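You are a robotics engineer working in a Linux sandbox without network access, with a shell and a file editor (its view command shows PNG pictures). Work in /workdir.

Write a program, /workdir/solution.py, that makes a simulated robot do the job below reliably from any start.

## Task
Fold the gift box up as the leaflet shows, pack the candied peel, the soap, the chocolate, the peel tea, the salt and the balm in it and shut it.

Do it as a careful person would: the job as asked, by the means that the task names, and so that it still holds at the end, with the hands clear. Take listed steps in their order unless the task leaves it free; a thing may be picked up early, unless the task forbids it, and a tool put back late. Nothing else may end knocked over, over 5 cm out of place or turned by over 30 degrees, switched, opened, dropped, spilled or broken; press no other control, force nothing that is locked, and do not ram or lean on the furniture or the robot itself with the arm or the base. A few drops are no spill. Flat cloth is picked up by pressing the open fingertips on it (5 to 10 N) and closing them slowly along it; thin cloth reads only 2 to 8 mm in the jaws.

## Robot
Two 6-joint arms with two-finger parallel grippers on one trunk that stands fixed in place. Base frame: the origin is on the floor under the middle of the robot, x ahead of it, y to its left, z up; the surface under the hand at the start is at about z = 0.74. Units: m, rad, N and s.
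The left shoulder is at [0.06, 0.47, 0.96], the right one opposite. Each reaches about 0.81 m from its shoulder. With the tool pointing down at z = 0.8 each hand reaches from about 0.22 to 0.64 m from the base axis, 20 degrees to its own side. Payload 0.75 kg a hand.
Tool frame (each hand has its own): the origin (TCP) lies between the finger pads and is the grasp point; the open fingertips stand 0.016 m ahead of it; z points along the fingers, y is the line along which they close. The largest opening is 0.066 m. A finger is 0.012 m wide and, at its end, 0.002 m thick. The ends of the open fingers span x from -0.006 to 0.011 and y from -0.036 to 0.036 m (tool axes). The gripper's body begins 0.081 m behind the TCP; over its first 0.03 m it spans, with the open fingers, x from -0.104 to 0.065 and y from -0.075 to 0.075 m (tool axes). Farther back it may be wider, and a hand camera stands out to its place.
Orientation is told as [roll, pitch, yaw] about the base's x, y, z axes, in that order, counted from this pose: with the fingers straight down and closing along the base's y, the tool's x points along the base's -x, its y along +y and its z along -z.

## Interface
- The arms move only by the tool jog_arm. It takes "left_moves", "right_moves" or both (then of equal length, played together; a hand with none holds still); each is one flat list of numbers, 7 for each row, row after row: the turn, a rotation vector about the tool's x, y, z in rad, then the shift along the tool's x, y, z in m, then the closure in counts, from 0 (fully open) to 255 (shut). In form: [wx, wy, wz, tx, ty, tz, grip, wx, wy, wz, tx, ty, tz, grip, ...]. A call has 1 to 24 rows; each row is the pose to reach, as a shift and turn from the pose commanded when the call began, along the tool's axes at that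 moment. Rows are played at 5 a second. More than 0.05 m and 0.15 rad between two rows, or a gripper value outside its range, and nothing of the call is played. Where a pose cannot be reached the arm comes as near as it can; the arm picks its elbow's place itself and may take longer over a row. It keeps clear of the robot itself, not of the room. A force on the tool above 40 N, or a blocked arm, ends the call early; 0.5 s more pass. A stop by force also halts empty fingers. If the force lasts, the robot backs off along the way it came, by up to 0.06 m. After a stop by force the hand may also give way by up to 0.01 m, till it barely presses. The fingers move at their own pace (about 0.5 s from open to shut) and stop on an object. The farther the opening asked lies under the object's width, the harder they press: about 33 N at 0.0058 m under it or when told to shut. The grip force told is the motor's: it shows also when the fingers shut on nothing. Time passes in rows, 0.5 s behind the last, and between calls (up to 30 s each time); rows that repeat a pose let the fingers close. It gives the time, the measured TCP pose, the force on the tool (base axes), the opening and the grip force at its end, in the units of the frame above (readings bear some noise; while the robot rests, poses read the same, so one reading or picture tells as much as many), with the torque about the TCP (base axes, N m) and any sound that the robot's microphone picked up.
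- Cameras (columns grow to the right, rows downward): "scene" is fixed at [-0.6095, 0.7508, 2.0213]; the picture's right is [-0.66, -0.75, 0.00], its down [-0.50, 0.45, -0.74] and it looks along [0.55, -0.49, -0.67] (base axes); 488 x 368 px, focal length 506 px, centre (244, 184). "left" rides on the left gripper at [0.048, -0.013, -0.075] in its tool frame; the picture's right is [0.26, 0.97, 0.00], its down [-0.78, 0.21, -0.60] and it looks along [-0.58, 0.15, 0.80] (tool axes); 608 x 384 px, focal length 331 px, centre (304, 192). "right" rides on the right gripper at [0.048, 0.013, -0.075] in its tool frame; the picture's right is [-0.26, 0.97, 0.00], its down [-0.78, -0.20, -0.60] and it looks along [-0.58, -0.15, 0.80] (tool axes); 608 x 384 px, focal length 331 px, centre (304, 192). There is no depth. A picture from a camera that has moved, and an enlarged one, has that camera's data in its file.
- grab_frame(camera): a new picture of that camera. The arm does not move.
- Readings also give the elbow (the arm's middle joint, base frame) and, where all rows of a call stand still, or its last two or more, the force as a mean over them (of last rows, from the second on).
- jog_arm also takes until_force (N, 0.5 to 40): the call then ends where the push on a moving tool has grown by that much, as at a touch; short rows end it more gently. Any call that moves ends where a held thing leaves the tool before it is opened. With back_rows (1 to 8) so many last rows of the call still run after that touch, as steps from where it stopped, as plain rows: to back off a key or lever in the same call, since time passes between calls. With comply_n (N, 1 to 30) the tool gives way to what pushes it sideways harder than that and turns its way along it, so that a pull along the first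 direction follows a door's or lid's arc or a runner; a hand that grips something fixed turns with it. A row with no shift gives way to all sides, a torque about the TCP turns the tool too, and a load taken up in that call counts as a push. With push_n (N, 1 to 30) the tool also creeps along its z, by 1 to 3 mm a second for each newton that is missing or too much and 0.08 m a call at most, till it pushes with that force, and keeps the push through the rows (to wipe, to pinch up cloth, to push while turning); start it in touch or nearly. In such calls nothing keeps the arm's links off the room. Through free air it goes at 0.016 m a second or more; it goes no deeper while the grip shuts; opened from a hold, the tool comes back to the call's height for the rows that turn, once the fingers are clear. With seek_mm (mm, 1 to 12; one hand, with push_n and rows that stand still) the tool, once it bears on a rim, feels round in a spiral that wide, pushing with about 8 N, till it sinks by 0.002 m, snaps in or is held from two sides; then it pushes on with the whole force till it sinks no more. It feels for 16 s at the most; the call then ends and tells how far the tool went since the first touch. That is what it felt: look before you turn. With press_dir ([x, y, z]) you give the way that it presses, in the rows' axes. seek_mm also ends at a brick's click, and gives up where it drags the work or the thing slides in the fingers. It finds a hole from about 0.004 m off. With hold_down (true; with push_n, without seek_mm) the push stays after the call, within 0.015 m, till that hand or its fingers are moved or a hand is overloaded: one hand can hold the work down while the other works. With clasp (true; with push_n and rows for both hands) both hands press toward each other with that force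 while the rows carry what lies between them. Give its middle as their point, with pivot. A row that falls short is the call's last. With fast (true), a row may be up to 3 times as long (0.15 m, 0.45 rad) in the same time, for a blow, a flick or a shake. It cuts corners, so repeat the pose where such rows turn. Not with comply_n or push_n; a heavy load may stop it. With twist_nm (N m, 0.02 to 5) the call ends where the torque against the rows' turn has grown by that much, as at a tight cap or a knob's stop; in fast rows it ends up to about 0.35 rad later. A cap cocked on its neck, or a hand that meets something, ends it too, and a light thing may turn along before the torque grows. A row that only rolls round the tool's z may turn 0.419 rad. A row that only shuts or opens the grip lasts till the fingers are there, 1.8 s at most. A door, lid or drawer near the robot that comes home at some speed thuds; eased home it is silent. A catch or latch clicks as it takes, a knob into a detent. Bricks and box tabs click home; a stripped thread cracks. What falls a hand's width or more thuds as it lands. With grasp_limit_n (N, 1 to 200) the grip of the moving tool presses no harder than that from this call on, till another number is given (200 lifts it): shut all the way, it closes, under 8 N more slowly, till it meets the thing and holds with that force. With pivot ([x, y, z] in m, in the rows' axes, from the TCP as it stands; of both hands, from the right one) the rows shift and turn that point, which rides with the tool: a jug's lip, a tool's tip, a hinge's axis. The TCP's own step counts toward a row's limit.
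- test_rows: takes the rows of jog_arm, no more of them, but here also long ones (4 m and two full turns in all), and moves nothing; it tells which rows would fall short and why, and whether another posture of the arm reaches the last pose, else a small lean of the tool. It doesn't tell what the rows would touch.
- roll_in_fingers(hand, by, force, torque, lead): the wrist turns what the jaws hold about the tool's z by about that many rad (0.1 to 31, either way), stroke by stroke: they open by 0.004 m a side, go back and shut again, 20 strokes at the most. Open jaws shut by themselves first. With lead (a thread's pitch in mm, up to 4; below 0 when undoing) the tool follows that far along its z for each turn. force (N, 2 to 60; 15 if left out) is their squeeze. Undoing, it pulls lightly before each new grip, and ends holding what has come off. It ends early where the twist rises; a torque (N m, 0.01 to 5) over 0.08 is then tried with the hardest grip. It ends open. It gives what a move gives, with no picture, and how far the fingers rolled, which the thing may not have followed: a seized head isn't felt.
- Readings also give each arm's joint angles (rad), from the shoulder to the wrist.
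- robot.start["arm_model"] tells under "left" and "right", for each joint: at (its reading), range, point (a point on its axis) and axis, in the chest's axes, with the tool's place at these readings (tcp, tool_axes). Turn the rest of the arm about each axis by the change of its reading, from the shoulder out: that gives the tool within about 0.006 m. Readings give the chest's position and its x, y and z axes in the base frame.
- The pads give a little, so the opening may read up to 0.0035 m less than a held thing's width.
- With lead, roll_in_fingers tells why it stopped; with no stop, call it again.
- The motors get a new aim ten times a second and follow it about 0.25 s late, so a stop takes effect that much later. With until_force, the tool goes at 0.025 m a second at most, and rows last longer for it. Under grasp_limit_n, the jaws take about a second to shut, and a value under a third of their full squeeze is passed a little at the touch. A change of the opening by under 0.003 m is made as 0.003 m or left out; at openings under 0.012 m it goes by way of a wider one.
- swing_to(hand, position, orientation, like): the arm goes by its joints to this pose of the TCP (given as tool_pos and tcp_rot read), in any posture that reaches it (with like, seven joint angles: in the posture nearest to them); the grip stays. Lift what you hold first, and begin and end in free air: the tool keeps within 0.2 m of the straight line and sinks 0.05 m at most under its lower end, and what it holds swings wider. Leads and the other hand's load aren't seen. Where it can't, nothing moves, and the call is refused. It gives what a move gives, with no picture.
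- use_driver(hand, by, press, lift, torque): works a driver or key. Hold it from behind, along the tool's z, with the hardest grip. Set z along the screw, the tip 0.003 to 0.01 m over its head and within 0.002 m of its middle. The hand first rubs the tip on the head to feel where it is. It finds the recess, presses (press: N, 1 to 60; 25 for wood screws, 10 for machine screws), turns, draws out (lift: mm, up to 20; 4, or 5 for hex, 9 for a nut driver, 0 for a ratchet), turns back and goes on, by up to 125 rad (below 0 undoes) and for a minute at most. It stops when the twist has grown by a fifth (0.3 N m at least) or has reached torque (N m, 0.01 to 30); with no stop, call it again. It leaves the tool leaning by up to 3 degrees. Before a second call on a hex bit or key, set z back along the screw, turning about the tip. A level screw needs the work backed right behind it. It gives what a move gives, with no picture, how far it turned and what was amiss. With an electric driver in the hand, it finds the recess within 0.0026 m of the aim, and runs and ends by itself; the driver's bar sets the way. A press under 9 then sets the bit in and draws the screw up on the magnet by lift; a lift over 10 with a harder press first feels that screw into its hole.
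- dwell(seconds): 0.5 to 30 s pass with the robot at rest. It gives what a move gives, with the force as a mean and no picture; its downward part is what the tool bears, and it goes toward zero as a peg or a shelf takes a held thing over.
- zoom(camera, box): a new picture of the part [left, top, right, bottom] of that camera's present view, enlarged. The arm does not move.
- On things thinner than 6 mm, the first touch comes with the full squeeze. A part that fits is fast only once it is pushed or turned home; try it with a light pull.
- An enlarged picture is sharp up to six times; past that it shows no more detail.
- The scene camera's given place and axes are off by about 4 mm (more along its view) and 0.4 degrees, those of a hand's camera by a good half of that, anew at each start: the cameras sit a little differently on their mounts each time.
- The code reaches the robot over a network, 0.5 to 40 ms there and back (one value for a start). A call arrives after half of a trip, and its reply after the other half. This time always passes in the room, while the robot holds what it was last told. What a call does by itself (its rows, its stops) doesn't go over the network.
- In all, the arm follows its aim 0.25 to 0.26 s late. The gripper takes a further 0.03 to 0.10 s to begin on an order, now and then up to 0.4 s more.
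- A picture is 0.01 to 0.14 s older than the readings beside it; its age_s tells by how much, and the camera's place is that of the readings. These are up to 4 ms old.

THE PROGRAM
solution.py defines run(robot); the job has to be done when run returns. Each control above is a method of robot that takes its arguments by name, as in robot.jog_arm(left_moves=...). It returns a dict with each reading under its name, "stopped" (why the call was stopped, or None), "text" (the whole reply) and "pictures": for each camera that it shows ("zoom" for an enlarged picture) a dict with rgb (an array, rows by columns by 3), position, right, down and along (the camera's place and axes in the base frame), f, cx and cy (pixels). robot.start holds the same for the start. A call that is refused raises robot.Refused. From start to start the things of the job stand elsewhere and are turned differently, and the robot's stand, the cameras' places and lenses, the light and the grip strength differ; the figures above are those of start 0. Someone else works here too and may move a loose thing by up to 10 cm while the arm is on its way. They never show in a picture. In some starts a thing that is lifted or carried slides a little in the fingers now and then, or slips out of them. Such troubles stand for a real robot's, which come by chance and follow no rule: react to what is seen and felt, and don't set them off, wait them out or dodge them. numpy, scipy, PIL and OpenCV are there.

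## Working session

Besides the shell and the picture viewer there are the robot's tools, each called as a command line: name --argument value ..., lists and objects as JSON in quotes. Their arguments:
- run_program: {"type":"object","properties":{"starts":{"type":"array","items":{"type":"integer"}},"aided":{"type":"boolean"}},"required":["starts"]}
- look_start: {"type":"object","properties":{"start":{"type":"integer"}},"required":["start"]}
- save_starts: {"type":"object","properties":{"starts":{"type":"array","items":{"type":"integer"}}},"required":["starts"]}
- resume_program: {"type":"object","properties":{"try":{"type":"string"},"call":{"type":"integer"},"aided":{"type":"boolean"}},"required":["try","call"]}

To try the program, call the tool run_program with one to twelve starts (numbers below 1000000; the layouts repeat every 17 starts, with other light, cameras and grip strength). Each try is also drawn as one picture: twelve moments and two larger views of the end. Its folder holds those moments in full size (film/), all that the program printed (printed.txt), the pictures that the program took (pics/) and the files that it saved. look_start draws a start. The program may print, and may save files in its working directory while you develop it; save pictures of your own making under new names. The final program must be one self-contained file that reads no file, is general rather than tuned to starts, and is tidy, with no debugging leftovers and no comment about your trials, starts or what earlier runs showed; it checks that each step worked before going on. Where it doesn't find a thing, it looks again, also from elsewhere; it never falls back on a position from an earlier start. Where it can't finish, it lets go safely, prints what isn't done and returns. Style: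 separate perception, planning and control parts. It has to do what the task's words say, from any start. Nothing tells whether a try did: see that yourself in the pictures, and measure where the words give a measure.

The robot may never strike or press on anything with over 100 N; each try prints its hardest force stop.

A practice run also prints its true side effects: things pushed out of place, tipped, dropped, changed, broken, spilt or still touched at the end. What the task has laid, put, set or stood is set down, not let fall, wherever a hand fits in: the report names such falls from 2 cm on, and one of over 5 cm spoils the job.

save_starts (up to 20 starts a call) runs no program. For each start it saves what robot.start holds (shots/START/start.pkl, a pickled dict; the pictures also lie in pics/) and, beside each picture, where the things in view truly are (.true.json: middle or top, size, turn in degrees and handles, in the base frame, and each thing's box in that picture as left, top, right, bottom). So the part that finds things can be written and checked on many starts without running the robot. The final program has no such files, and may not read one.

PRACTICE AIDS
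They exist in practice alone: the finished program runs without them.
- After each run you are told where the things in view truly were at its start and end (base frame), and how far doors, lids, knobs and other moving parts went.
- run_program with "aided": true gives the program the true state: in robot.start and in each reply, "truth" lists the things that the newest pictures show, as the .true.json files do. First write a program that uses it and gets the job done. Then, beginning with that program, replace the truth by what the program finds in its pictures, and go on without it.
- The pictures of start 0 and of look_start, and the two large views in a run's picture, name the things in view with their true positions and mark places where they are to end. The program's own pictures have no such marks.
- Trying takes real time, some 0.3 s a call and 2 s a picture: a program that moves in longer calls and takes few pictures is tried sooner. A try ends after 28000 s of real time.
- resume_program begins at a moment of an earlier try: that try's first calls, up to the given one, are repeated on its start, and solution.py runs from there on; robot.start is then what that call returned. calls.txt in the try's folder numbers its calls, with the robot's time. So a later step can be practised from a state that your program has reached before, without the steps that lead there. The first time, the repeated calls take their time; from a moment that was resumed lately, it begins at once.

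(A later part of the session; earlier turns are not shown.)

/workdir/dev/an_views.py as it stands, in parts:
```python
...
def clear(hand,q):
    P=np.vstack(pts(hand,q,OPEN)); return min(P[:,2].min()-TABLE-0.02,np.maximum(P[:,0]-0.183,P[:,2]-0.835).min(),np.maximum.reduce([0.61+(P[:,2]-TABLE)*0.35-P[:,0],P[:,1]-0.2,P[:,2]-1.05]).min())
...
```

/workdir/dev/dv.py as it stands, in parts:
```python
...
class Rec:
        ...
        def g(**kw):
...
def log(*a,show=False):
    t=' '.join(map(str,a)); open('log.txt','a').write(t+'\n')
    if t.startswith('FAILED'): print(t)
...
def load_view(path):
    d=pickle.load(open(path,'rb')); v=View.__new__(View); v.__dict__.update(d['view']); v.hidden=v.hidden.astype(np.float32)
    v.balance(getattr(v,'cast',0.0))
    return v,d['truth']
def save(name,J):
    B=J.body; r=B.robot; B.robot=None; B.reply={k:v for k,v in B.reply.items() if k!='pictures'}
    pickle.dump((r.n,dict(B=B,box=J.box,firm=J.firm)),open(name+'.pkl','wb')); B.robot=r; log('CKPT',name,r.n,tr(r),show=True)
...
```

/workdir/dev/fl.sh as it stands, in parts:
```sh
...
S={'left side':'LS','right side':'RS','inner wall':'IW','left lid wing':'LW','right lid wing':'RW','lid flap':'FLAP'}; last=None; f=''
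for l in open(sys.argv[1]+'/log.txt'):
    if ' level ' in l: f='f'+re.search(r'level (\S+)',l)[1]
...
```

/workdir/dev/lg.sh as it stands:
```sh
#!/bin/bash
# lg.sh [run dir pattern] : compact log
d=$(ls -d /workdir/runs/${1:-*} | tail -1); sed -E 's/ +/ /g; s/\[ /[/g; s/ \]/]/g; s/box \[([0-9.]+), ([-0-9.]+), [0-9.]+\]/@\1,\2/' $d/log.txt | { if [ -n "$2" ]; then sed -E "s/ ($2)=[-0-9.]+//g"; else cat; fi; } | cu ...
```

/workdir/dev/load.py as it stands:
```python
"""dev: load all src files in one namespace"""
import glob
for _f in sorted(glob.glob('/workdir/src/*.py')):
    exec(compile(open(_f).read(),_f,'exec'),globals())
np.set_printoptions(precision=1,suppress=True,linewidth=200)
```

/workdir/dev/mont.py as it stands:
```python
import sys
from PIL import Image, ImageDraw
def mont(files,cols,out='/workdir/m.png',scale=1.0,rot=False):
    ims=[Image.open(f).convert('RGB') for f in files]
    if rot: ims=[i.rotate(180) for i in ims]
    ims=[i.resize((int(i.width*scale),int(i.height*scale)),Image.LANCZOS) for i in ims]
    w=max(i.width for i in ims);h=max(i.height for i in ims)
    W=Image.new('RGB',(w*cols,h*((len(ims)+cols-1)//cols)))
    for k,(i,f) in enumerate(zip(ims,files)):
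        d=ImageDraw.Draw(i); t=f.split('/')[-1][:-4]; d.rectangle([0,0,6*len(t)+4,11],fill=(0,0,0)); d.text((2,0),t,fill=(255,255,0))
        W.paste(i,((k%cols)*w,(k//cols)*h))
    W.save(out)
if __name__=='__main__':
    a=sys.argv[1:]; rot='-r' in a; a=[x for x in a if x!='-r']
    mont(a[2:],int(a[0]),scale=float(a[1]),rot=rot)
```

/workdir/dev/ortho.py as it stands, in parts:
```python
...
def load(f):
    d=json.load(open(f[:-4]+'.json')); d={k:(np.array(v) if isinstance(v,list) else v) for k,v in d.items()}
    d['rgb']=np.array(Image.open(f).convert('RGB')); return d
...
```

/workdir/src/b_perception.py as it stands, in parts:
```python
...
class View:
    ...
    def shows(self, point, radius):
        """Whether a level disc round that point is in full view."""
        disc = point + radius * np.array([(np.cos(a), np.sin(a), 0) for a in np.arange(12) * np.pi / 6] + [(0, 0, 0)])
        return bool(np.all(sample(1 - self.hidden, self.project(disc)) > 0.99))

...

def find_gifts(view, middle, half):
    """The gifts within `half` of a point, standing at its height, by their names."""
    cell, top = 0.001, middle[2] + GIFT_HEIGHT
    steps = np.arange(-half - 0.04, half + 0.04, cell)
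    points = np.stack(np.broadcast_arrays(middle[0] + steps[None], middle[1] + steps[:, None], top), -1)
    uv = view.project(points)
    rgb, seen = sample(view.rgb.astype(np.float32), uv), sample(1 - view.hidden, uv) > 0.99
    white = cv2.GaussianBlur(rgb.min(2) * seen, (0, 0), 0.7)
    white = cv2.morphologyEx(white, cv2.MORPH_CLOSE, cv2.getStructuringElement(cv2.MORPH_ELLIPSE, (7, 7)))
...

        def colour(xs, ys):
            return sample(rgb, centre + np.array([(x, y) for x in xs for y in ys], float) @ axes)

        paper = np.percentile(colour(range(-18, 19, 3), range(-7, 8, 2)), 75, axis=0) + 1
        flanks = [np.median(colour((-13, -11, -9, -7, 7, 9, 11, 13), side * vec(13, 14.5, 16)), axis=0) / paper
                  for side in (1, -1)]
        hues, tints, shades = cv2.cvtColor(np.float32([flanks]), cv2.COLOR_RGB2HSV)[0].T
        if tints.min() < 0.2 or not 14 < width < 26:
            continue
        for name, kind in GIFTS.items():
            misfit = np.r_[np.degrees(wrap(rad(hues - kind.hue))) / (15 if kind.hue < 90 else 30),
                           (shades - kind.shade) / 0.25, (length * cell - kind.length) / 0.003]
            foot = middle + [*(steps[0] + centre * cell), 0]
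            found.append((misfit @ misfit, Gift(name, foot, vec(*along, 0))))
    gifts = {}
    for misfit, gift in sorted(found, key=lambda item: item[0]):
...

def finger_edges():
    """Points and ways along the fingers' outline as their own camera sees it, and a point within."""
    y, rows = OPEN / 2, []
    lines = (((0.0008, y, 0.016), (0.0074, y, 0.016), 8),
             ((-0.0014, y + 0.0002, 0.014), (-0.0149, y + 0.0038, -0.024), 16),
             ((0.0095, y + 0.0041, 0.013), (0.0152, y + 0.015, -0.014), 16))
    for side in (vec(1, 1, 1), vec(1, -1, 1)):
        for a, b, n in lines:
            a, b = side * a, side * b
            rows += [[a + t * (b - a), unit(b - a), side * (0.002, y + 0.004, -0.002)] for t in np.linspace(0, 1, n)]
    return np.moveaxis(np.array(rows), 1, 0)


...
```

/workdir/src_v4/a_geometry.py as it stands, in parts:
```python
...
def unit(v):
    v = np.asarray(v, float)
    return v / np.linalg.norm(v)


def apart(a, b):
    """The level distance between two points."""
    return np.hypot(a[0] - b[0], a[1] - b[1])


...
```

```bash
cd /workdir && dev/lg.sh 095_start205 'RBE|LBE' | grep -E "^\[(57[3-9]|58[0-5]|60[0-9]|610)\]| STOP (57|58|60)" | cut -c1-170; dev/lg.sh 095_start210 'RBE|LBE' | grep -E "^\[(59[2-9]|60[0-5])\]| STOP (59|60)" | cut -c1-170; grep -E "^(57[6-9]|58[0-4]) " runs/095_start205/track.txt | cut -c1-170; for s in 208 209 211; do echo == $s; dev/lg.sh 095_start$s 'RBE|LBE|RFE|LFE|RS|LS|FW|WT|IW' | sed -n '/CKPT fold_front/,$p' | grep -v "left the tool" | grep -E "force|MISS|STOP|TEXT|POOR|level|CKPT" | head -26 | cut -c1-170; done
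```

```text
[573] front held: (355.7,22.2,0.6) RS=90 LS=90 RFE=90 LFE=90 FW=53 WT=34 IW=73 sh=0.90 | @0.356,0.02 y0 t0 RS=89.3 LS=89.8 RFE=89.3 WT=33.6 IW=73.3
[577] ready: L w=0.0 sq=5 F=21 e=[0.8 -1.1 0.2] R w=66.0 sq=0 F=8 e=[0.1 -0.5 -0.1] | 
[578] up [355.7 25.8 10.5]: L w=0.0 sq=4 F=21 e=[0.9 -1. 0.2] R w=66.0 sq=0 F=18 e=[3.3 -0.3 3.5] | 
[580] formed [8 80]: L w=0.0 sq=5 F=23 e=[1.2 -0.7 0.2] R w=43.2 sq=0 F=14 e=[16.1 0.3 23.9] | 
[581] formed [13 105]: L w=0.0 sq=5 F=22 e=[1.2 -0.6 0.2] R w=31.2 sq=0 F=22 e=[16.1 0.4 23.2] | 
[582] formed [25 120]: L w=0.0 sq=4 F=23 e=[1.3 -0.5 0.1] R w=22.0 sq=1 F=24 e=[16.6 1.1 23.3] | 
[583] formed [60 120]: L w=0.0 sq=5 F=23 e=[1.2 -0.6 0.2] R w=13.0 sq=11 F=20 e=[16.5 4. 25.3] | 
[585] squeezed: L w=0.0 sq=4 F=22 e=[1.4 -0.3 0.2] R w=0.0 sq=18 F=20 e=[17.1 4. 27.8] | 
[585] MISSED the front wall is not between the fingers: (355.7,25.8,0.6) RS=90 LS=90 RFE=90 LFE=90 FW=53 WT=34 IW=73 sh=0.90 | @0.357,0.021 y1 t0 RS=89.9 RFE=107.3 FW=91.
[600] front held: (358.3,21.1,1.4) RS=91 LS=91 RFE=90 LFE=90 FW=54 WT=33 IW=72 sh=0.95 | @0.359,0.019 y1 t0 RS=90 LS=89.8 RFE=90.4 WT=33.8 IW=70.7
[604] ready: L w=0.0 sq=4 F=19 e=[1.4 -0.8 0.1] R w=66.0 sq=0 F=9 e=[-0.4 -0.3 -0.1] | 
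[605] up [358.2 25.4 23.6]: L w=0.0 sq=4 F=23 e=[1.8 -0.4 -0.1] R w=66.0 sq=0 F=20 e=[-1.3 0.3 2.8] | 
[607] formed [8 80]: L w=0.0 sq=4 F=23 e=[2.7 0.7 0.1] R w=43.4 sq=1 F=8 e=[-3.3 -0.4 -5.3] | 
[608] formed [13 105]: L w=0.0 sq=4 F=22 e=[2.7 0.7 0.1] R w=30.8 sq=2 F=13 e=[-3.2 1.1 -2.5] | 
[609] formed [25 120]: L w=0.0 sq=4 F=21 e=[2.7 0.7 0.1] R w=22.0 sq=4 F=15 e=[-2.9 2. -1.7] | 
[610] formed [60 120]: L w=0.0 sq=4 F=22 e=[2.8 0.8 0.1] R w=10.6 sq=9 F=20 e=[-2.4 2.8 -0.9] | 
[592] front held: (355.2,23.3,0.1) RS=90 LS=90 RFE=90 LFE=90 FW=52 WT=33 IW=71 sh=0.96 | @0.353,0.026 y0 t0 RS=89.6 LS=88.4 RFE=89.4 WT=27.7 IW=76
[597] ready: L w=0.0 sq=12 F=19 e=[2.1 0.4 -0.3] R w=66.0 sq=0 F=8 e=[0. -1.6 0.2] | 
[598] up [355.2 26.4 1.8]: L w=0.0 sq=12 F=21 e=[2.4 0.8 -0.4] R w=66.0 sq=0 F=17 e=[2.8 -0.7 3.7] | 
[600] formed [8 80]: L w=0.0 sq=12 F=22 e=[2.6 1.2 -0.3] R w=42.4 sq=0 F=15 e=[13.8 0.2 23.9] | 
[601] formed [13 105]: L w=0.0 sq=12 F=20 e=[2.7 1.2 -0.3] R w=31.6 sq=0 F=24 e=[14.3 0.5 23.4] | 
[602] formed [25 120]: L w=0.0 sq=12 F=20 e=[2.8 1.4 -0.3] R w=22.0 sq=1 F=26 e=[14.6 1.5 23.2] | 
[603] formed [60 120]: L w=0.0 sq=12 F=22 e=[2.8 1.3 -0.3] R w=13.6 sq=10 F=21 e=[14.7 4.8 26.1] | 
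[605] squeezed: L w=0.0 sq=12 F=21 e=[2.8 1.4 -0.3] R w=12.0 sq=20 F=20 e=[14.8 4.3 26.2] | 
576 r q=[0.47, 0.54, 1.86, 1.31, 0.85, -0.57] d=[-3, -3, 4, -1, -1, 3] e=[0.7, -1.6, 0.1] F=[1, 2, 3] push=[0, 0, 0] w=66.0 | 
577 r q=[0.55, 0.65, 1.77, 1.38, 0.79, -0.6] d=[0, 0, 1, -2, 1, 2] e=[0.1, -0.5, -0.1] F=[-6, -5, 4] push=[0, 0, 0] w=66.0 | 
578 r q=[0.63, 0.67, 1.67, 1.33, 0.75, -0.45] d=[-4, -4, -3, 5, 0, 2] e=[3.3, -0.3, 3.5] F=[-10, -14, 7] push=[0, 6, 0] w=66.0 | 
579 r q=[0.62, 0.72, 1.67, 1.4, 0.74, -0.55] d=[-21, -31, -12, 20, 7, -1] e=[15.7, -0.8, 22.8] F=[1, -9, 21] push=[0, 5, -2] w=47.6 | 
580 r q=[0.64, 0.71, 1.65, 1.26, 0.7, -0.42] d=[-19, -33, -15, 14, 5, 4] e=[16.1, 0.3, 23.9] F=[-2, -9, 11] push=[0, 5, -3] w=43.2 | 
581 r q=[0.7, 0.71, 1.53, 0.74, 0.69, 0.12] d=[-22, -32, -15, 15, -1, 3] e=[16.1, 0.4, 23.2] F=[-6, -12, 18] push=[0, 5, -3] w=31.2 | 
582 r q=[0.76, 0.75, 1.38, 0.33, 0.83, 0.52] d=[-20, -30, -19, 7, -2, 5] e=[16.6, 1.1, 23.3] F=[-6, -14, 19] push=[0, 5, -2] w=22.0 | 
583 r q=[0.87, 0.95, 0.96, -0.07, 1.31, 0.87] d=[-18, -29, -32, -1, -1, 3] e=[16.5, 4.0, 25.3] F=[-2, -13, 16] push=[0, 5, 0] w=13.0 | 
584 r q=[0.87, 0.95, 0.96, -0.07, 1.31, 0.87] d=[-16, -34, -29, -7, -1, 3] e=[17.0, 3.9, 27.8] F=[8, 0, 19] push=[0, 5, 0] w=0.0 | 
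== 208
CKPT fold_front 576 @0.36,0.031 y2 t0
 STOP 600 stopped in row 1 (left hand): the force on the tool passed its limit at 40 N (the readings
[601] MISSED the left hand met something: (422.0,35.8,2.3) sh=0.98 | @0.421,0.038 y3 t0
[608] left lid wing force 14: (421.6,37.0,2.2) LW=2 sh=0.99 | @0.421,0.038 y3 t0
 STOP 621 stopped in row 2 (left hand): the force on the tool passed its limit at 40 N (the readings
[622] MISSED the left hand met something: (421.6,37.0,2.2) LW=2 sh=0.99 | @0.421,0.038 y3 t0
[629] left lid wing force 11: (421.7,37.0,2.2) LW=1 sh=0.98 | @0.421,0.038 y3 t0
[647] level -1.9 rise 0.47: L w=61.2 sq=1 F=21 e=[3.8 1. 1.7] | 
[658] left lid wing force 8: (422.8,37.1,1.8) LW=9 sh=1.00 | @0.422,0.038 y2 t0 LW=2.8
[675] level -2.2 rise 0.72: L w=60.0 sq=0 F=23 e=[-0.4 0.8 1.4] | 
[688] left lid wing force 8: (426.8,34.7,1.0) LW=22 sh=1.00 | @0.426,0.036 y1 t0 LW=18.8
[704] left lid wing force 8: (431.2,31.5,0.3) LW=45 sh=1.00 | @0.43,0.033 y1 t0 LW=42.3
[722] left lid wing force 8: (443.6,25.7,-3.7) LW=74 sh=0.94 | @0.442,0.027 y-3 t0 LW=72.9
[738] left lid wing force 8: (452.0,20.5,-5.1) LW=86 sh=0.96 | @0.45,0.022 y-5 t0 LW=86.9
[739] MISSED the left hand cannot reach [0.6 0.2 0.9]: (452.0,20.5,-5.1) LW=86 sh=0.96 | @0.45,0.022 y-5 t0 LW=86.9
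[742] right lid wing force 17: (452.8,18.7,-5.2) RW=-3 LW=86 sh=0.85 | @0.45,0.022 y-5 t0 LW=86.9
[743] MISSED the left hand cannot reach [0.6 0.2 0.9]: (452.8,18.7,-5.2) RW=-3 LW=86 sh=0.85 | @0.45,0.022 y-5 t0 LW=86.9
[746] right lid wing force 14: (452.6,18.4,-5.3) RW=-4 LW=86 sh=0.84 | @0.45,0.022 y-5 t0 LW=86.9
[747] MISSED the left hand cannot reach [0.6 0.2 0.9]: (452.6,18.4,-5.3) RW=-4 LW=86 sh=0.84 | @0.45,0.022 y-5 t0 LW=86.9
[750] right lid wing force 11: (452.4,18.4,-5.3) RW=-4 LW=86 sh=0.83 | @0.45,0.022 y-5 t0 LW=86.9
[751] MISSED the left hand cannot reach [0.6 0.2 0.9]: (452.4,18.4,-5.3) RW=-4 LW=86 sh=0.83 | @0.45,0.022 y-5 t0 LW=86.9
[754] right lid wing force 11: (452.5,18.4,-5.3) RW=-4 LW=86 sh=0.78 | @0.45,0.022 y-5 t0 LW=86.9
[755] MISSED the left hand cannot reach [0.6 0.2 0.9]: (452.5,18.4,-5.3) RW=-4 LW=86 sh=0.78 | @0.45,0.022 y-5 t0 LW=86.9
[758] POOR FIT 0.74 (452.6,18.3,-5.3) RW=-4 LW=86
[761] POOR FIT 0.75 (452.5,16.4,-5.2) RW=-3 LW=86
[761] right lid wing force 11: (452.5,16.4,-5.2) RW=-3 LW=86 sh=0.75 | @0.45,0.022 y-5 t0 LW=86.9
== 209
CKPT fold_front 715 @0.354,0.044 y-4 t0
 STOP 739 stopped in row 1 (left hand): the force on the tool passed its limit at 42 N (the readings
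[740] MISSED the left hand met something: (415.4,29.3,-3.8) sh=0.97 | @0.416,0.035 y-3 t0 LW=1.3
[747] left lid wing force 14: (415.4,29.6,-3.8) LW=2 sh=0.95 | @0.416,0.035 y-3 t0 LW=1.3
 STOP 760 stopped in row 1 (left hand): the force on the tool passed its limit at 40 N (the readings
[761] MISSED the left hand met something: (415.4,29.6,-3.8) LW=2 sh=0.95 | @0.416,0.035 y-3 t0 LW=1.3
[768] left lid wing force 11: (415.5,30.0,-3.9) LW=2 sh=0.95 | @0.416,0.035 y-3 t0 LW=1.3
 STOP 780 stopped in row 1 (left hand): the force on the tool passed its limit at 40 N (the readings
[781] MISSED the left hand met something: (415.5,30.0,-3.9) LW=2 sh=0.95 | @0.416,0.035 y-3 t0 LW=1.3
[788] left lid wing force 8: (415.3,30.0,-3.8) LW=2 sh=0.96 | @0.416,0.035 y-3 t0 LW=1.3
[808] level -2.2 rise 0.31: L w=60.5 sq=0 F=22 e=[-0.7 0.5 0.7] | 
[819] left lid wing force 8: (420.6,27.2,-5.0) LW=20 sh=0.95 | @0.42,0.033 y-4 t0 LW=18.4
[835] left lid wing force 8: (430.6,22.4,-6.8) LW=35 sh=0.80 | @0.429,0.028 y-6 t0 LW=31
[851] left lid wing force 8: (440.1,15.9,-9.3) LW=75 sh=0.76 | @0.439,0.021 y-9 t0 LW=73.9
[868] left lid wing force 8: (447.8,10.1,-11.4) LW=85 sh=0.82 | @0.447,0.017 y-11 t0 LW=89
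[869] MISSED the left hand cannot reach [0.6 0.2 0.9]: (447.8,10.1,-11.4) LW=85 sh=0.82 | @0.447,0.017 y-11 t0 LW=89
[869] MISSED the left hand cannot reach its work: (447.8,10.1,-11.4) LW=85 sh=0.82 | @0.447,0.017 y-11 t0 LW=89
[869] MISSED the left hand cannot reach its work: (447.8,10.1,-11.4) LW=85 sh=0.82 | @0.447,0.017 y-11 t0 LW=89
[869] MISSED the left hand cannot reach its work: (447.8,10.1,-11.4) LW=85 sh=0.82 | @0.447,0.017 y-11 t0 LW=89
== 211
CKPT fold_front 595 @0.37,0.038 y1 t0
 STOP 621 stopped in row 1 (left hand): the force on the tool passed its limit at 40 N (the readings
[622] MISSED the left hand met something: (421.0,37.3,2.2) sh=0.97 | @0.428,0.04 y3 t0 LW=0.8
[629] left lid wing force 14: (421.0,39.0,2.1) LW=2 sh=0.99 | @0.428,0.04 y3 t0 LW=0.8
 STOP 644 stopped in row 1 (left hand): the force on the tool passed its limit at 40 N (the readings
[645] MISSED the left hand met something: (421.0,39.0,2.1) LW=2 sh=0.99 | @0.428,0.04 y3 t0 LW=0.8
[652] left lid wing force 11: (420.7,39.0,2.1) LW=2 sh=0.98 | @0.428,0.04 y3 t0 LW=0.8
 STOP 662 stopped in row 1 (left hand): the force on the tool passed its limit at 40 N (the readings
[663] MISSED the left hand met something: (420.7,39.0,2.1) LW=2 sh=0.98 | @0.428,0.04 y3 t0 LW=0.8
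[670] left lid wing force 8: (420.8,39.3,2.0) LW=3 sh=0.97 | @0.428,0.04 y3 t0 LW=0.8
 STOP 682 stopped in row 1 (left hand): the force on the tool passed its limit at 40 N (the readings
[683] MISSED the left hand met something: (420.8,39.3,2.0) LW=3 sh=0.97 | @0.428,0.04 y3 t0 LW=0.8
[690] left lid wing force 8: (420.9,39.3,2.1) LW=4 sh=1.00 | @0.428,0.04 y3 t0 LW=0.8
 STOP 702 stopped in row 2 (left hand): the force on the tool passed its limit at 40 N (the readings
[703] MISSED the left hand met something: (420.9,39.3,2.1) LW=4 sh=1.00 | @0.428,0.04 y3 t0 LW=0.8
[710] left lid wing force 8: (421.0,39.2,2.0) LW=3 sh=0.98 | @0.428,0.04 y3 t0 LW=0.8
[730] level -1.9 rise 0.47: L w=59.5 sq=0 F=25 e=[-1.1 -0.4 1.] | 
[741] left lid wing force 8: (421.7,38.4,1.8) LW=5 sh=0.98 | @0.429,0.04 y2 t0
 STOP 753 stopped in row 1 (left hand): the force on the tool passed its limit at 40 N (the readings
[754] MISSED the left hand met something: (421.7,38.4,1.8) LW=5 sh=0.98 | @0.429,0.04 y2 t0
[761] left lid wing force 10: (421.5,38.7,1.8) LW=6 sh=0.96 | @0.429,0.04 y2 t0
 STOP 776 stopped in row 1 (left hand): the force on the tool passed its limit at 40 N (the readings
[777] MISSED the left hand met something: (421.5,38.7,1.8) LW=6 sh=0.96 | @0.429,0.04 y2 t0
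[784] left lid wing force 8: (421.6,38.5,1.8) LW=3 sh=0.97 | @0.429,0.04 y2 t0
 STOP 798 stopped in row 1 (left hand): the force on the tool passed its limit at 40 N (the readings
[799] MISSED the left hand met something: (421.6,38.5,1.8) LW=3 sh=0.97 | @0.429,0.04 y2 t0
```

```bash
cd /workdir && grep -E "^(59[0-9]|60[01]) " runs/095_start208/track.txt | cut -c1-170; echo; grep -E "^(61[0-9]|62[012]) " runs/095_start211/track.txt | cut -c1-170; echo; dev/lg.sh 095_start211 'RBE|LBE|RFE|LFE|RS|LS|FW|WT|IW' | sed -n '/^\[799\]/,$p' | grep -v "left the tool" | grep -E " force |POOR|CKPT|shut|back wall" | grep -v STOP | cut -c1-170; echo;  dev/lg.sh 095_start207 'RBE|LBE|RFE|LFE|RS|LS|FW|WT|IW|RW|LW|FLAP' | sed -n '/CKPT raise_back/,$p' | head -22 | cut -c1-200; dev/lg.sh 095_start206 'RBE|LBE|RFE|LFE|RS|LS|FW|WT|IW' | grep -A1 "MISS" | cut -c1-150
```

```text
593 l q=[0.76, 0.06, 2.23, -0.08, 0.8, -0.72] d=[-14, 6, -11, 4, -2, -17] e=[5.1, -0.1, 0.5] F=[4, -5, -2] push=[0, 0, 0] w=61.8 | 
594 l q=[0.76, 0.17, 2.27, -0.1, 0.66, -0.69] d=[-14, 8, -6, 2, 1, -17] e=[3.3, 2.2, -1.5] F=[2, 0, 2] push=[0, 0, 0] w=61.8 | 
595 l q=[0.77, 0.17, 2.27, -0.1, 0.66, -0.68] d=[-10, 6, -6, 3, 4, -15] e=[2.6, 1.4, -0.7] F=[6, -3, -4] push=[0, 0, 0] w=61.8 | 
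596 l q=[0.76, 0.34, 2.29, -0.14, 0.47, -0.64] d=[0, 1, -2, -1, 4, -4] e=[-0.3, 0.2, -0.4] F=[0, 0, 2] push=[0, 0, 0] w=61.8 | 
597 l q=[0.76, 0.36, 2.29, -0.15, 0.46, -0.63] d=[0, -4, -2, 2, 9, -7] e=[-0.3, 0.2, 1.3] F=[-2, 0, 18] push=[0, 0, -3] w=61.9 | 
598 l q=[0.74, 0.36, 2.27, -0.15, 0.46, -0.65] d=[14, -6, 5, 12, 19, -12] e=[-6.6, -0.6, 0.8] F=[-13, 8, 26] push=[0, 0, -3] w=62.8 | 
599 l q=[0.73, 0.37, 2.26, -0.14, 0.47, -0.67] d=[24, -8, 11, 15, 24, -12] e=[-11.3, -1.1, 0.7] F=[-15, 6, 24] push=[0, 0, -3] w=63.4 | 
601 l q=[0.76, 0.37, 2.26, -0.12, 0.51, -0.69] d=[0, 0, 0, 0, 0, 0] e=[0.2, 0.0, -0.2] F=[0, 0, 6] push=[0, 0, 0] w=61.3 | 

612 l q=[0.79, 0.06, 2.23, -0.15, 0.76, -0.61] d=[9, 10, -13, -8, -2, 14] e=[1.4, -4.2, -0.7] F=[3, -6, -3] push=[0, 0, 0] w=63.0 | 
614 l q=[0.78, 0.17, 2.27, -0.17, 0.61, -0.58] d=[7, 3, -2, 0, 3, 6] e=[-1.5, -1.5, -0.5] F=[0, -2, 3] push=[0, 0, 0] w=60.0 | 
615 l q=[0.78, 0.17, 2.27, -0.17, 0.61, -0.59] d=[12, 4, 1, -7, -4, 12] e=[-1.8, -2.2, -1.6] F=[2, -3, 2] push=[0, 0, 0] w=60.0 | 
616 l q=[0.78, 0.34, 2.29, -0.22, 0.43, -0.53] d=[1, -2, 1, -1, 5, 2] e=[-0.6, 0.6, 0.1] F=[2, -1, 4] push=[0, 0, 0] w=60.0 | 
617 l q=[0.78, 0.36, 2.29, -0.22, 0.41, -0.52] d=[1, -4, 1, -4, 6, 3] e=[-0.5, 0.9, 0.8] F=[1, -1, 14] push=[0, 0, -3] w=60.0 | 
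618 l q=[0.77, 0.36, 2.27, -0.22, 0.42, -0.55] d=[12, -4, 4, 9, 20, -9] e=[-6.7, -0.0, 0.4] F=[-12, 7, 21] push=[0, 0, -3] w=60.9 | 
619 l q=[0.76, 0.37, 2.26, -0.21, 0.42, -0.56] d=[22, -7, 10, 17, 28, -16] e=[-11.3, 0.4, -0.0] F=[-17, 8, 24] push=[0, 0, -3] w=61.5 | 
620 l q=[0.75, 0.38, 2.24, -0.21, 0.43, -0.57] d=[28, -7, 14, 23, 37, -20] e=[-15.5, 0.8, -0.4] F=[-22, 10, 30] push=[0, 0, -3] w=62.1 | 
622 l q=[0.78, 0.37, 2.25, -0.18, 0.48, -0.61] d=[0, 0, 1, 0, 0, 0] e=[-0.2, 0.1, -0.2] F=[2, -3, 4] push=[0, 0, 0] w=60.5 | 

[806] left lid wing force 8: (421.6,38.5,1.9) LW=2 sh=0.97 | @0.429,0.04 y2 t0
[827] left lid wing force 8: (421.6,39.1,1.8) LW=5 sh=0.99 | @0.429,0.04 y2 t0
[849] left lid wing force 8: (421.7,38.5,1.8) LW=4 sh=0.96 | @0.429,0.04 y2 t0
[870] left lid wing force 8: (421.8,38.3,1.9) sh=0.99 | @0.429,0.04 y2 t0
[891] left lid wing force 8: (421.3,38.6,1.8) LW=2 sh=0.96 | @0.429,0.04 y2 t0
[922] left lid wing force 8: (422.2,38.4,1.7) LW=10 sh=0.97 | @0.43,0.039 y2 t0
[938] left lid wing force 8: (421.4,38.9,1.7) LW=11 sh=0.93 | @0.429,0.04 y2 t0
[956] left lid wing force 10: (425.3,36.7,1.1) LW=10 sh=0.99 | @0.433,0.038 y2 t0 LW=2
[970] left lid wing force 12: (426.8,35.2,0.7) LW=89 sh=0.92 | @0.434,0.036 y1 t0 LW=29.4
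[1000] right lid wing force 17: (421.4,29.6,3.9) RW=18 LW=89 sh=0.99 | @0.428,0.033 y4 t0 RW=17.7 LW=29.4
[1018] right lid wing force 17: (419.1,29.4,5.5) RW=39 LW=89 sh=0.96 | @0.426,0.032 y6 t0 RW=37.8 LW=29.4
[1038] right lid wing force 17: (416.3,28.2,5.9) RW=84 LW=89 sh=0.95 | @0.423,0.032 y6 t0 RW=89.8 LW=29.4
[1074] lid flap force 16: (415.9,29.5,6.0) RW=90 LW=89 FLAP=12 sh=0.80 | @0.423,0.032 y6 t0 RW=89.8 LW=29.4 FLAP=10.1
[1090] lid flap force 16: (417.0,28.0,6.1) RW=89 LW=92 FLAP=37 sh=0.76 | @0.424,0.031 y6 t0 RW=89.8 LW=29.4 FLAP=36.6
[1107] lid flap force 16: (417.3,27.7,5.9) RW=89 LW=94 FLAP=63 sh=0.85 | @0.424,0.03 y6 t0 RW=89.8 LW=29.4 FLAP=58.9
CKPT crease_lid 1107 @0.424,0.03 y6 t0 RW=89.8 LW=29.4 FLAP=58.9
[1165] back wall: (361.5,-16.7,0.7) BW=43 LID=8 RW=90 LW=94 FLAP=63 sh=0.93 | @0.369,-0.013 y1 t0 LID=9.9 RW=89.8 LW=29.3 FLAP=59.3
CKPT raise_back_wall 1165 @0.369,-0.013 y1 t0 LID=9.9 RW=89.8 LW=29.3 FLAP=59.3
CKPT pack 1392 @0.367,-0.017 y0 t0 FLAP=59.3
[1407] half shut: (360.4,-22.1,-0.2) BW=91 LID=56 RW=90 LW=94 FLAP=63 sh=0.92 | @0.367,-0.019 y0 t0 BW=90.4 LID=57.2 RW=89.8 FLAP=59.2
[1433] POOR FIT 0.65 (361.4,-21.8,-0.3) BW=88 LID=90 RW=90 LW=94 FLAP=87
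[1436] POOR FIT 0.70 (361.9,-22.5,-0.4) BW=88 LID=91 RW=90 LW=94 FLAP=87
[1436] shut: (361.9,-22.5,-0.4) BW=88 LID=91 RW=90 LW=94 FLAP=87 sh=0.70 | @0.369,-0.019 y0 t0 LID=90.9 LW=-18 FLAP=89.1
CKPT shut 1437 @0.369,-0.019 y0 t0 BW=88.8 FLAP=89.1

CKPT raise_back_wall 803 @0.356,-0.017 y0 t0 LID=9.4
[807] packed []: (358.7,-18.0,0.1) BW=43 LID=8 sh=0.95 | @0.356,-0.017 y0 t0
[817] glance candied peel far=[335.9 -234.2] near=[335.6 -234.7] true=[0.336, -0.234, 0.749]
[825] picked: R w=41.7 sq=2 F=2 e=[0.6 1.2 -0.3] | 
[835] down: R w=42.0 sq=4 F=6 e=[2.1 3.6 6.5] | 
[841] packed [('cand', [58.0, -21.0])]: (358.4,-20.0,-0.1) BW=43 LID=8 sh=0.95 | @0.356,-0.018 y0 t0
[845] glance soap far=[476.2 -220.5] near=[476.6 -220.7] true=[0.477, -0.219, 0.749]
[851] picked: R w=39.8 sq=4 F=2 e=[0.7 -0.6 -1.1] | 
[859] down: R w=39.8 sq=5 F=4 e=[-0. -1.9 -1.] | 
[865] packed [('cand', [57.0, -21.0]), ('soap', [-55.0, -24.0])]: (358.2,-19.8,-0.1) BW=42 LID=7 sh=0.95 | @0.356,-0.018 y0 t0
[869] glance chocolate far=[552.8 -185.1] near=None true=[0.555, -0.181, 0.748]
[869] MISSED the chocolate is no longer where it was: (358.2,-19.8,-0.1) BW=42 LID=7 sh=0.95 | @0.356,-0.018 y0 t0 LID=9
[874] packed [('cand', [58.0, -21.0]), ('soap', [-56.0, -25.0])]: (358.2,-19.6,-0.1) BW=42 LID=7 sh=0.96 | @0.356,-0.018 y0 t0
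[884] glance chocolate far=[553.3 -184.8] near=None true=[0.555, -0.181, 0.748]
[884] MISSED the chocolate is no longer where it was: (358.2,-19.6,-0.1) BW=42 LID=7 sh=0.96 | @0.356,-0.018 y0 t0 LID=9
[889] packed [('soap', [-56.0, -25.0]), ('cand', [58.0, -21.0])]: (358.4,-19.8,-0.1) BW=42 LID=7 sh=0.96 | @0.356,-0.018 y0 t0
[902] glance chocolate far=[553. -184.5] near=None true=[0.555, -0.181, 0.748]
[902] MISSED the chocolate is no longer where it was: (358.4,-19.8,-0.1) BW=42 LID=7 sh=0.96 | @0.356,-0.018 y0 t0 LID=9
[907] packed [('cand', [58.0, -21.0]), ('soap', [-56.0, -25.0])]: (358.5,-20.0,-0.0) BW=42 LID=7 sh=0.95 | @0.356,-0.018 y0 t0
[917] glance chocolate far=[553.6 -184.4] near=None true=[0.555, -0.181, 0.748]
[917] MISSED the chocolate is no longer where it was: (358.5,-20.0,-0.0) BW=42 LID=7 sh=0.95 | @0.356,-0.018 y0 t0 LID=9
[922] packed [('cand', [58.0, -21.0]), ('soap', [-56.0, -25.0])]: (358.4,-19.7,-0.1) BW=42 LID=7 sh=0.95 | @0.356,-0.018 y0 t0
[628] MISSED the left hand met something: (421.5,36.4,2.8) sh=0.93 | @0.425,0.038 y3 t0
[635] left lid wing force 14: (421.6,37.9,2.6) LW=6 sh=0.98 | @0.425,0.038 y3 t0
--
[651] MISSED the left hand met something: (421.6,37.9,2.6) LW=6 sh=0.98 | @0.425,0.038 y3 t0
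[658] left lid wing force 11: (421.5,37.7,2.6) LW=4 sh=0.94 | @0.425,0.038 y3 t0
--
[669] MISSED the left hand met something: (421.5,37.7,2.6) LW=4 sh=0.94 | @0.425,0.038 y3 t0
[676] left lid wing force 8: (421.5,37.5,2.6) LW=3 sh=0.99 | @0.425,0.038 y3 t0
--
[688] MISSED the left hand met something: (421.5,37.5,2.6) LW=3 sh=0.99 | @0.425,0.038 y3 t0
[695] left lid wing force 8: (421.3,37.7,2.6) LW=7 sh=0.96 | @0.425,0.038 y3 t0
--
[705] MISSED the left hand met something: (421.3,37.7,2.6) LW=7 sh=0.96 | @0.425,0.038 y3 t0
[712] left lid wing force 8: (421.6,37.9,2.6) LW=9 sh=0.99 | @0.425,0.038 y3 t0
--
[1048] MISSED the chocolate is no longer where it was: (360.2,-23.4,1.0) BW=44 LID=9 RW=95 LW=86 FLAP=63 sh=0.93 | @0.363,-0.021 y1 t0 LID=10.6 FLAP=6
[1053] packed [('soap', [-56.0, -27.0]), ('cand', [55.0, -25.0])]: (360.2,-23.6,0.9) BW=44 LID=9 RW=95 LW=86 FLAP=63 sh=0.96 | @0.363,-0.021 y1 t0 FLA
```

```bash
cd /workdir && python3 - <<'E'
import glob,re
for f in sorted(glob.glob('runs/09[35]_*/track.txt')+glob.glob('runs/087_*/track.txt')):
    grp=[];out=[]
    for l in open(f):
        if 'push=[0, 0, -3]' in l and ' l ' in l:
            q=eval(re.search(r'q=(\[.*?\])',l)[1]);e=eval(re.search(r'e=(\[.*?\])',l)[1]);F=eval(re.search(r'F=(\[.*?\])',l)[1]); grp.append((q,e,F))
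        elif grp:
            out.append(f"q2={grp[0][0][2]:.1f} z{grp[0][1][2]:+.1f} F{grp[0][2][2]}:"+'>'.join(f"{(e[0]**2+e[1]**2)**.5:.0f}" for q,e,F in grp[1:])); grp=[]
    print(f[5:17],' | '.join(out[:9]))
E
```

```text
087_start6/t q2=1.8 z+0.1 F8:7>12>17>22>26 | q2=1.4 z-0.5 F3:3>3 | q2=1.4 z+1.0 F8:2>4>5>6>3 | q2=1.1 z+1.2 F9:4>5>1>1>2 | q2=2.3 z-1.9 F2:4>6>8>10>12 | q2=1.0 z+2.8 F11:5>6>6 | q2=2.1 z+0.0 F16:8>14>19>24>29
087_start8/t q2=1.6 z+0.2 F10:7>13>18>22>25 | q2=1.6 z+1.0 F8:8>14>19>20>8 | q2=1.6 z+0.1 F10:9>13>12 | q2=1.4 z-0.3 F8:2>4>5>6 | q2=1.4 z-0.2 F7:1>3>4>5>6 | q2=1.0 z-0.5 F7:3>3>1>1>3 | q2=2.3 z-0.6 F8:7>11>11 | q2=1.1 z+1.9 F9:4>5>6>4 | q2=1.1 z+2.3 F10:4>6>7>8>1
093_start200 q2=2.0 z-0.3 F13:8>14>20 | q2=2.0 z-2.3 F8:8>13>17>22>21 | q2=1.3 z-0.8 F7:3>3 | q2=1.1 z+0.3 F10:3>4>4>2 | q2=2.3 z-3.4 F3:8>15 | q2=2.3 z-1.7 F3:3>4 | q2=1.0 z+1.9 F8:5>6>8>2>3 | q2=2.1 z+0.3 F11:8>13>18>22>16
093_start202 q2=2.1 z-2.3 F3:7>10>12>14>16
093_start203 q2=1.9 z-3.3 F4:2>2 | q2=1.4 z-1.6 F5:2>4>2 | q2=1.4 z-0.9 F7:2>1 | q2=1.0 z+1.1 F9:4>5>6>3>2 | q2=2.2 z-2.1 F3:2>2 | q2=1.2 z-3.1 F4:3>3 | q2=2.2 z-3.6 F2:3>3 | q2=2.3 z-1.6 F2:2
093_start204 q2=1.8 z-2.2 F4:3>4>3 | q2=1.8 z-0.5 F6:6>12>15>17>18 | q2=1.3 z-1.2 F4:3>4>4 | q2=1.4 z+1.7 F10:5>7>7 | q2=1.1 z+0.9 F8:3>4>5
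095_start202 q2=2.1 z-1.7 F3:6>10>13>17>16 | q2=1.4 z-0.3 F6:3>4>4 | q2=1.4 z+0.3 F3:2>3>5>1>2 | q2=1.1 z+0.4 F6:2>4>5>7>1
095_start205 q2=1.8 z-0.4 F11:7>11>13>13>12 | q2=1.8 z+0.1 F12:6>12>15>16>17 | q2=1.4 z+0.8 F9:3>3 | q2=1.4 z+0.5 F9:3>4>4 | q2=1.0 z+3.1 F9:3>4>5>1>3
095_start206 q2=2.0 z-0.8 F10:7>11>15>19>14 | q2=1.4 z-2.5 F3:2 | q2=1.4 z+0.6 F12:5>6>6>1>3 | q2=1.1 z+0.3 F8:2>3>2 | q2=2.3 z-0.0 F19:7>12>17 | q2=2.3 z+0.8 F10:6>11>16>21 | q2=2.3 z+0.9 F18:7>11 | q2=2.3 z-1.1 F14:7>12>16>21 | q2=2.3 z+1.1 F20:7>13>18
095_start207 q2=2.1 z-1.5 F7:6>11>15>19>19 | q2=1.4 z+0.0 F5:3>3 | q2=1.4 z-0.5 F2:2>3 | q2=1.0 z-0.1 F6:2>3>5>6>7 | q2=2.3 z-1.9 F8:8>13>18>23 | q2=2.3 z-1.8 F5:7>11>14>18>21 | q2=0.9 z+1.4 F7:4>4 | q2=2.1 z+1.1 F16:7>13>17>22>27
095_start208 q2=1.7 z-0.3 F8:8>14>20>13>3 | q2=1.4 z+2.9 F12:4>7>8>9>3 | q2=1.4 z-2.0 F4:3 | q2=1.0 z+1.0 F9:2>3>2>1 | q2=2.3 z+1.3 F18:7>11 | q2=2.3 z+0.3 F19:8>15 | q2=2.3 z-0.0 F18:7>11>15>19>22 | q2=2.3 z+0.6 F16:6>10>14>17>21
095_start209 q2=2.0 z-1.2 F7:7>11>14>12>8 | q2=1.3 z+1.2 F10:4>5>6>6 | q2=1.4 z+0.9 F11:3>3 | q2=1.0 z+0.9 F5:4>5>5 | q2=2.3 z+0.2 F15:7>12>17 | q2=2.3 z+0.0 F16:8>13>18 | q2=2.3 z+0.0 F14:7>13>17 | q2=2.3 z-0.4 F4:6>9>12>15>16
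095_start210 q2=1.9 z-0.7 F6:7>13>18>19>12 | q2=1.3 z+0.9 F10:3>4>5 | q2=1.4 z-1.4 F2:3>4>0>3>1 | q2=1.1 z+1.3 F8:4>5>6>3>4
095_start211 q2=1.9 z-1.4 F7:6>10>12>14>16 | q2=1.3 z+1.0 F10:3>4>5 | q2=1.0 z-1.5 F5:3>5>2>1>4 | q2=2.3 z+0.8 F14:7>11>16 | q2=2.3 z-1.2 F6:7>12>16>20 | q2=2.3 z-0.2 F15:8>13 | q2=2.3 z-0.0 F15:7>12>17 | q2=2.3 z-0.1 F14:8>15 | q2=2.3 z-0.0 F10:5>10>15>19>24
```

```bash
cd /workdir && ls runs/095_start207/pics | grep -E "^0?869" ; python3 - <<'E'
import sys; sys.path.insert(0,'dev')
from dv import *
for n,f in enumerate(['095_start207/view0869','095_start206/view1048','095_start211/view0970']):
    v,t=load_view('runs/'+f+'.pkl'); Image.fromarray(v.rgb).save(f'/tmp/a{n}.png')
E
python3 dev/mont.py 2 1 /tmp/a0.png /tmp/a1.png /tmp/a2.png runs/095_start211/ov0970.png runs/095_start211/ov0956.png runs/095_start211/ov1436.png
```

```text
869_right.json
869_right.png
```

View /workdir/m.png

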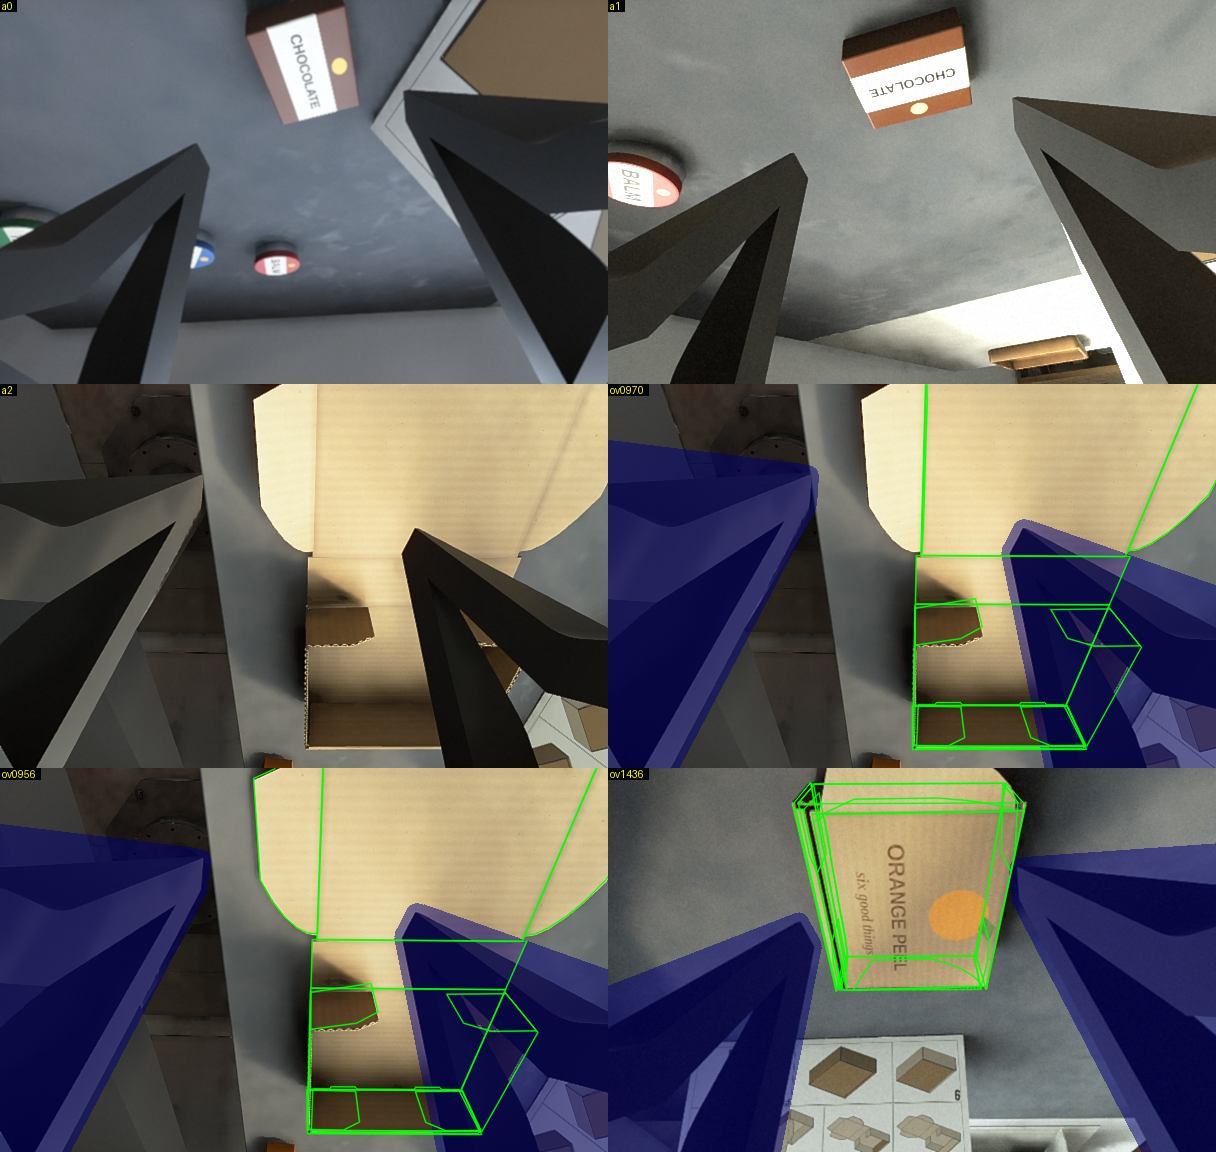

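```bash
cd /workdir && python3 - <<'E'
import sys; sys.path.insert(0,'dev')
from dv import *
import dv,load
np.set_printoptions(precision=2)
v,t=load_view('runs/095_start211/view0970.pkl'); print('cast',v.cast)
for n,(x,y) in dict(wing=(285,60),wing2=(290,140),lid=(350,60),lid2=(450,60),table=(230,200),shadow=(240,60),leaf=(560,330),floor=(360,290)).items(): print(n,v.rgb[y-2:y+3,x-2:x+3].mean((0,1)),v.tint[y,x])
src=open('src/b_perception.py').read()
i=src.index('def find_gifts'); j=src.index('def finger_edges')
exec(src[i:j].replace("        if tints.min() < 0.2","        print('   ',hues,tints,shades,length,width,paper)\n        if tints.min() < 0.2"),load.__dict__)
for f,p in (('095_start207/view0869',(0.553,-0.185)),('095_start206/view1048',(0.56,-0.2))):
    v,t=load_view('runs/'+f+'.pkl'); print(f,list(load.find_gifts(v,vec(*p,TABLE),0.04)))
E
ls runs/*/view*.pkl | wc -l; cat dev/an_items.py | head -30; sed -n 1,30p dev/t4.py
```

```text
cast -0.009673685
wing [244.64 236.92 198.2 ] 0.20818476
wing2 [244.68 236.92 197.76] 0.2064809
lid [236.08 214.44 161.4 ] 0.3645178
lid2 [212.2  188.96 140.32] 0.39640617
table [84.88 88.64 87.88] -0.025454178
shadow [76.76 77.16 74.44] 0.03364162
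leaf [179.56 184.4  168.72] 0.06748388
floor [141.04 121.28  88.8 ] 0.41964003
    [214.76  32.04] [0.12 0.38] [0.59 0.72] 39.0689798351267 24.876698262036697 [154.22 160.03 163.89]
    [  1.09 357.19] [0.15 0.15] [0.62 0.62] 51.88908039789605 30.01688132083111 [252.23 255.4  255.76]
    [215.8   32.05] [0.12 0.38] [0.58 0.71] 37.824711528364034 24.79891826782537 [154.64 160.45 164.08]
    [  2.65 357.25] [0.16 0.15] [0.61 0.62] 51.171363904976744 21.80209564415363 [252.17 255.43 255.79]
    [  2.63 357.33] [0.16 0.15] [0.61 0.62] 50.41050561794418 20.891387733445747 [252.14 255.42 255.75]
    [218.15 219.71] [0.12 0.09] [0.8  0.27] 65.54730952451682 16.486140605452285 [165.58 171.95 176.47]
    [  2.66 357.47] [0.16 0.15] [0.61 0.62] 49.4875137757826 19.81018761812255 [252.18 255.43 255.76]
    [218.19 218.43] [0.12 0.09] [0.79 0.27] 62.503384718361914 15.352557656540927 [166.45 172.55 176.72]
095_start207/view0869 []
    [22.93 22.59] [0.57 0.6 ] [0.69 0.7 ] 53.05118121631355 29.62252003118028 [255.53 255.45 255.26]
    [22.74 22.54] [0.57 0.6 ] [0.69 0.7 ] 51.69497739561503 29.127968525356522 [255.49 255.37 255.22]
    [22.85 22.62] [0.57 0.6 ] [0.69 0.7 ] 51.131559363562374 28.222042807766968 [255.52 255.46 255.25]
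    [22.47 22.64] [0.58 0.59] [0.69 0.71] 50.11861134964072 19.583733953282508 [255.52 255.47 255.49]
095_start206/view1048 ['candied peel']
2620
import sys; sys.path.insert(0,'/workdir/dev')
from dv import *
import glob
names=['candied peel','soap','chocolate','peel tea','salt','balm']
best={n:[] for n in names}
for i in range(17):
    S=pickle.load(open(f'/workdir/shots/{i}/start.pkl','rb')); pic=S['pictures']['right']
    t=json.load(open(f'/workdir/shots/{i}/pics/000_right.true.json')); t=t if isinstance(t,list) else t.get('things',t)
    arm=Arm('right',S); v=View(pic,'right',arm.told_mount,OPEN,arm.errors)
    for x in t:
        if x['name'] in best:
            g=np.stack(np.meshgrid(np.arange(-90,90),np.arange(-90,90)),-1)*0.0005
            F=on_table(*x['centre'][:2],rad(x['yaw']),x['size'][2])
            uv=v.project(apply(F,np.concatenate([g*[1,-1],np.zeros((180,180,1))],-1)))
            vis=sample(1-v.hidden,uv)[40:140,40:140].mean()
            if vis>0.9: best[x['name']].append((i,sample(v.rgb,uv)))
W=np.zeros((180*6,180*9,3),np.uint8)
for r,n in enumerate(names):
    for c,(i,im) in enumerate(best[n][:9]): W[r*180:r*180+180,c*180:c*180+180]=im
Image.fromarray(W).save('/workdir/m.png')
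import sys; sys.path.insert(0,'/workdir/dev')
from fake import *
from items import *
ANG=dict(RS=89,LS=89,RBE=90,LBE=90,RFE=90,LFE=90,FW=90,WT=79,IW=101,BW=45,LID=10,RW=92,LW=88,FLAP=58)
for i in range(17):
    d=things(i); J=dry((0.36,-0.02,0),ANG)
    G={n:Gift(n,vec(*d[n]['centre'][:2],TABLE),vec(np.cos(rad(d[n]['yaw'])),np.sin(rad(d[n]['yaw'])),0)) for n in NAMES6}
    out=[]
    for n in NAMES6:
        g=G.pop(n); p=J.plain_grasp(g,G.values())
        if not p:
            J.pick=lambda g,w,l:(out.append(f'fetch{l}'),0.007)[1]; J.set_down=lambda *a:None
            try: g=J.fetch(g,G.values()); p=J.plain_grasp(g,G.values())
            except Failed as e: out.append(str(e))
        out.append(p and f"{np.degrees(np.arctan2(p[0][1],p[0][0])):.0f}/{p[1]}")
    print(i,out)
```

```bash
cd /workdir && cat > dev/an_g.py <<'E'
from dv import *
import load,glob
src=open('/workdir/src/b_perception.py').read()
i=src.index('def find_gifts'); j=src.index('def finger_edges')
load.C=[]
exec(src[i:j].replace("        if tints.min() < 0.2","        C.append((middle + [*(steps[0] + centre * cell), 0],np.array(flanks),paper,length,width,m['m00']))\n        if tints.min() < 0.2"),load.__dict__)
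rows=[];neg=[]
for d in sorted(glob.glob('/workdir/runs/0[789]*')):
    try: L=open(d+'/log.txt').read()
    except: continue
    ns=[int(x) for x in re.findall(r'^\[(\d+)\] packed',L,flags=re.M)]
    if not ns: continue
    for f in sorted(glob.glob(d+'/view*.pkl'))[::1]:
        n=int(f[-8:-4])
        if not ns[0]<=n<=min(ns[-1],ns[0]+260): continue
        v,t=load_view(f)
        if not t or v.hand!='right': continue
        G={x['name']:x for x in t if x['name'] in GIFTS}
        c=v.camera; s=(TABLE-c[2,3])/c[2,2]; near=c[2,3]<0.95
        load.C.clear(); mid=vec(0.45,-0.22,TABLE+0.001); load.find_gifts(v,mid,0.3)
        for k,x in G.items():
            p=vec(*x['centre'][:2],x['centre'][2]+0.009)
            if v.shows(p,0.026) and np.linalg.norm(p-c[:3,3])<0.5 and unit(c[:3,3]-p)[2]>0.6:
                rows.append((f[14:-4],k,np.linalg.norm(p-c[:3,3]),[cc for cc in load.C if apart(cc[0],p)<0.014]))
        neg+=[(f[14:-4],cc) for cc in load.C if all(apart(cc[0],x['centre'])>0.014 for x in G.values())]
pickle.dump((rows,neg),open('/tmp/g.pkl','wb')); print(len(rows),len(neg))
E
cd dev && time python3 an_g.py
```

```text
1730 3732
real	0m45.452s
user	0m41.591s
sys	0m7.742s
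```

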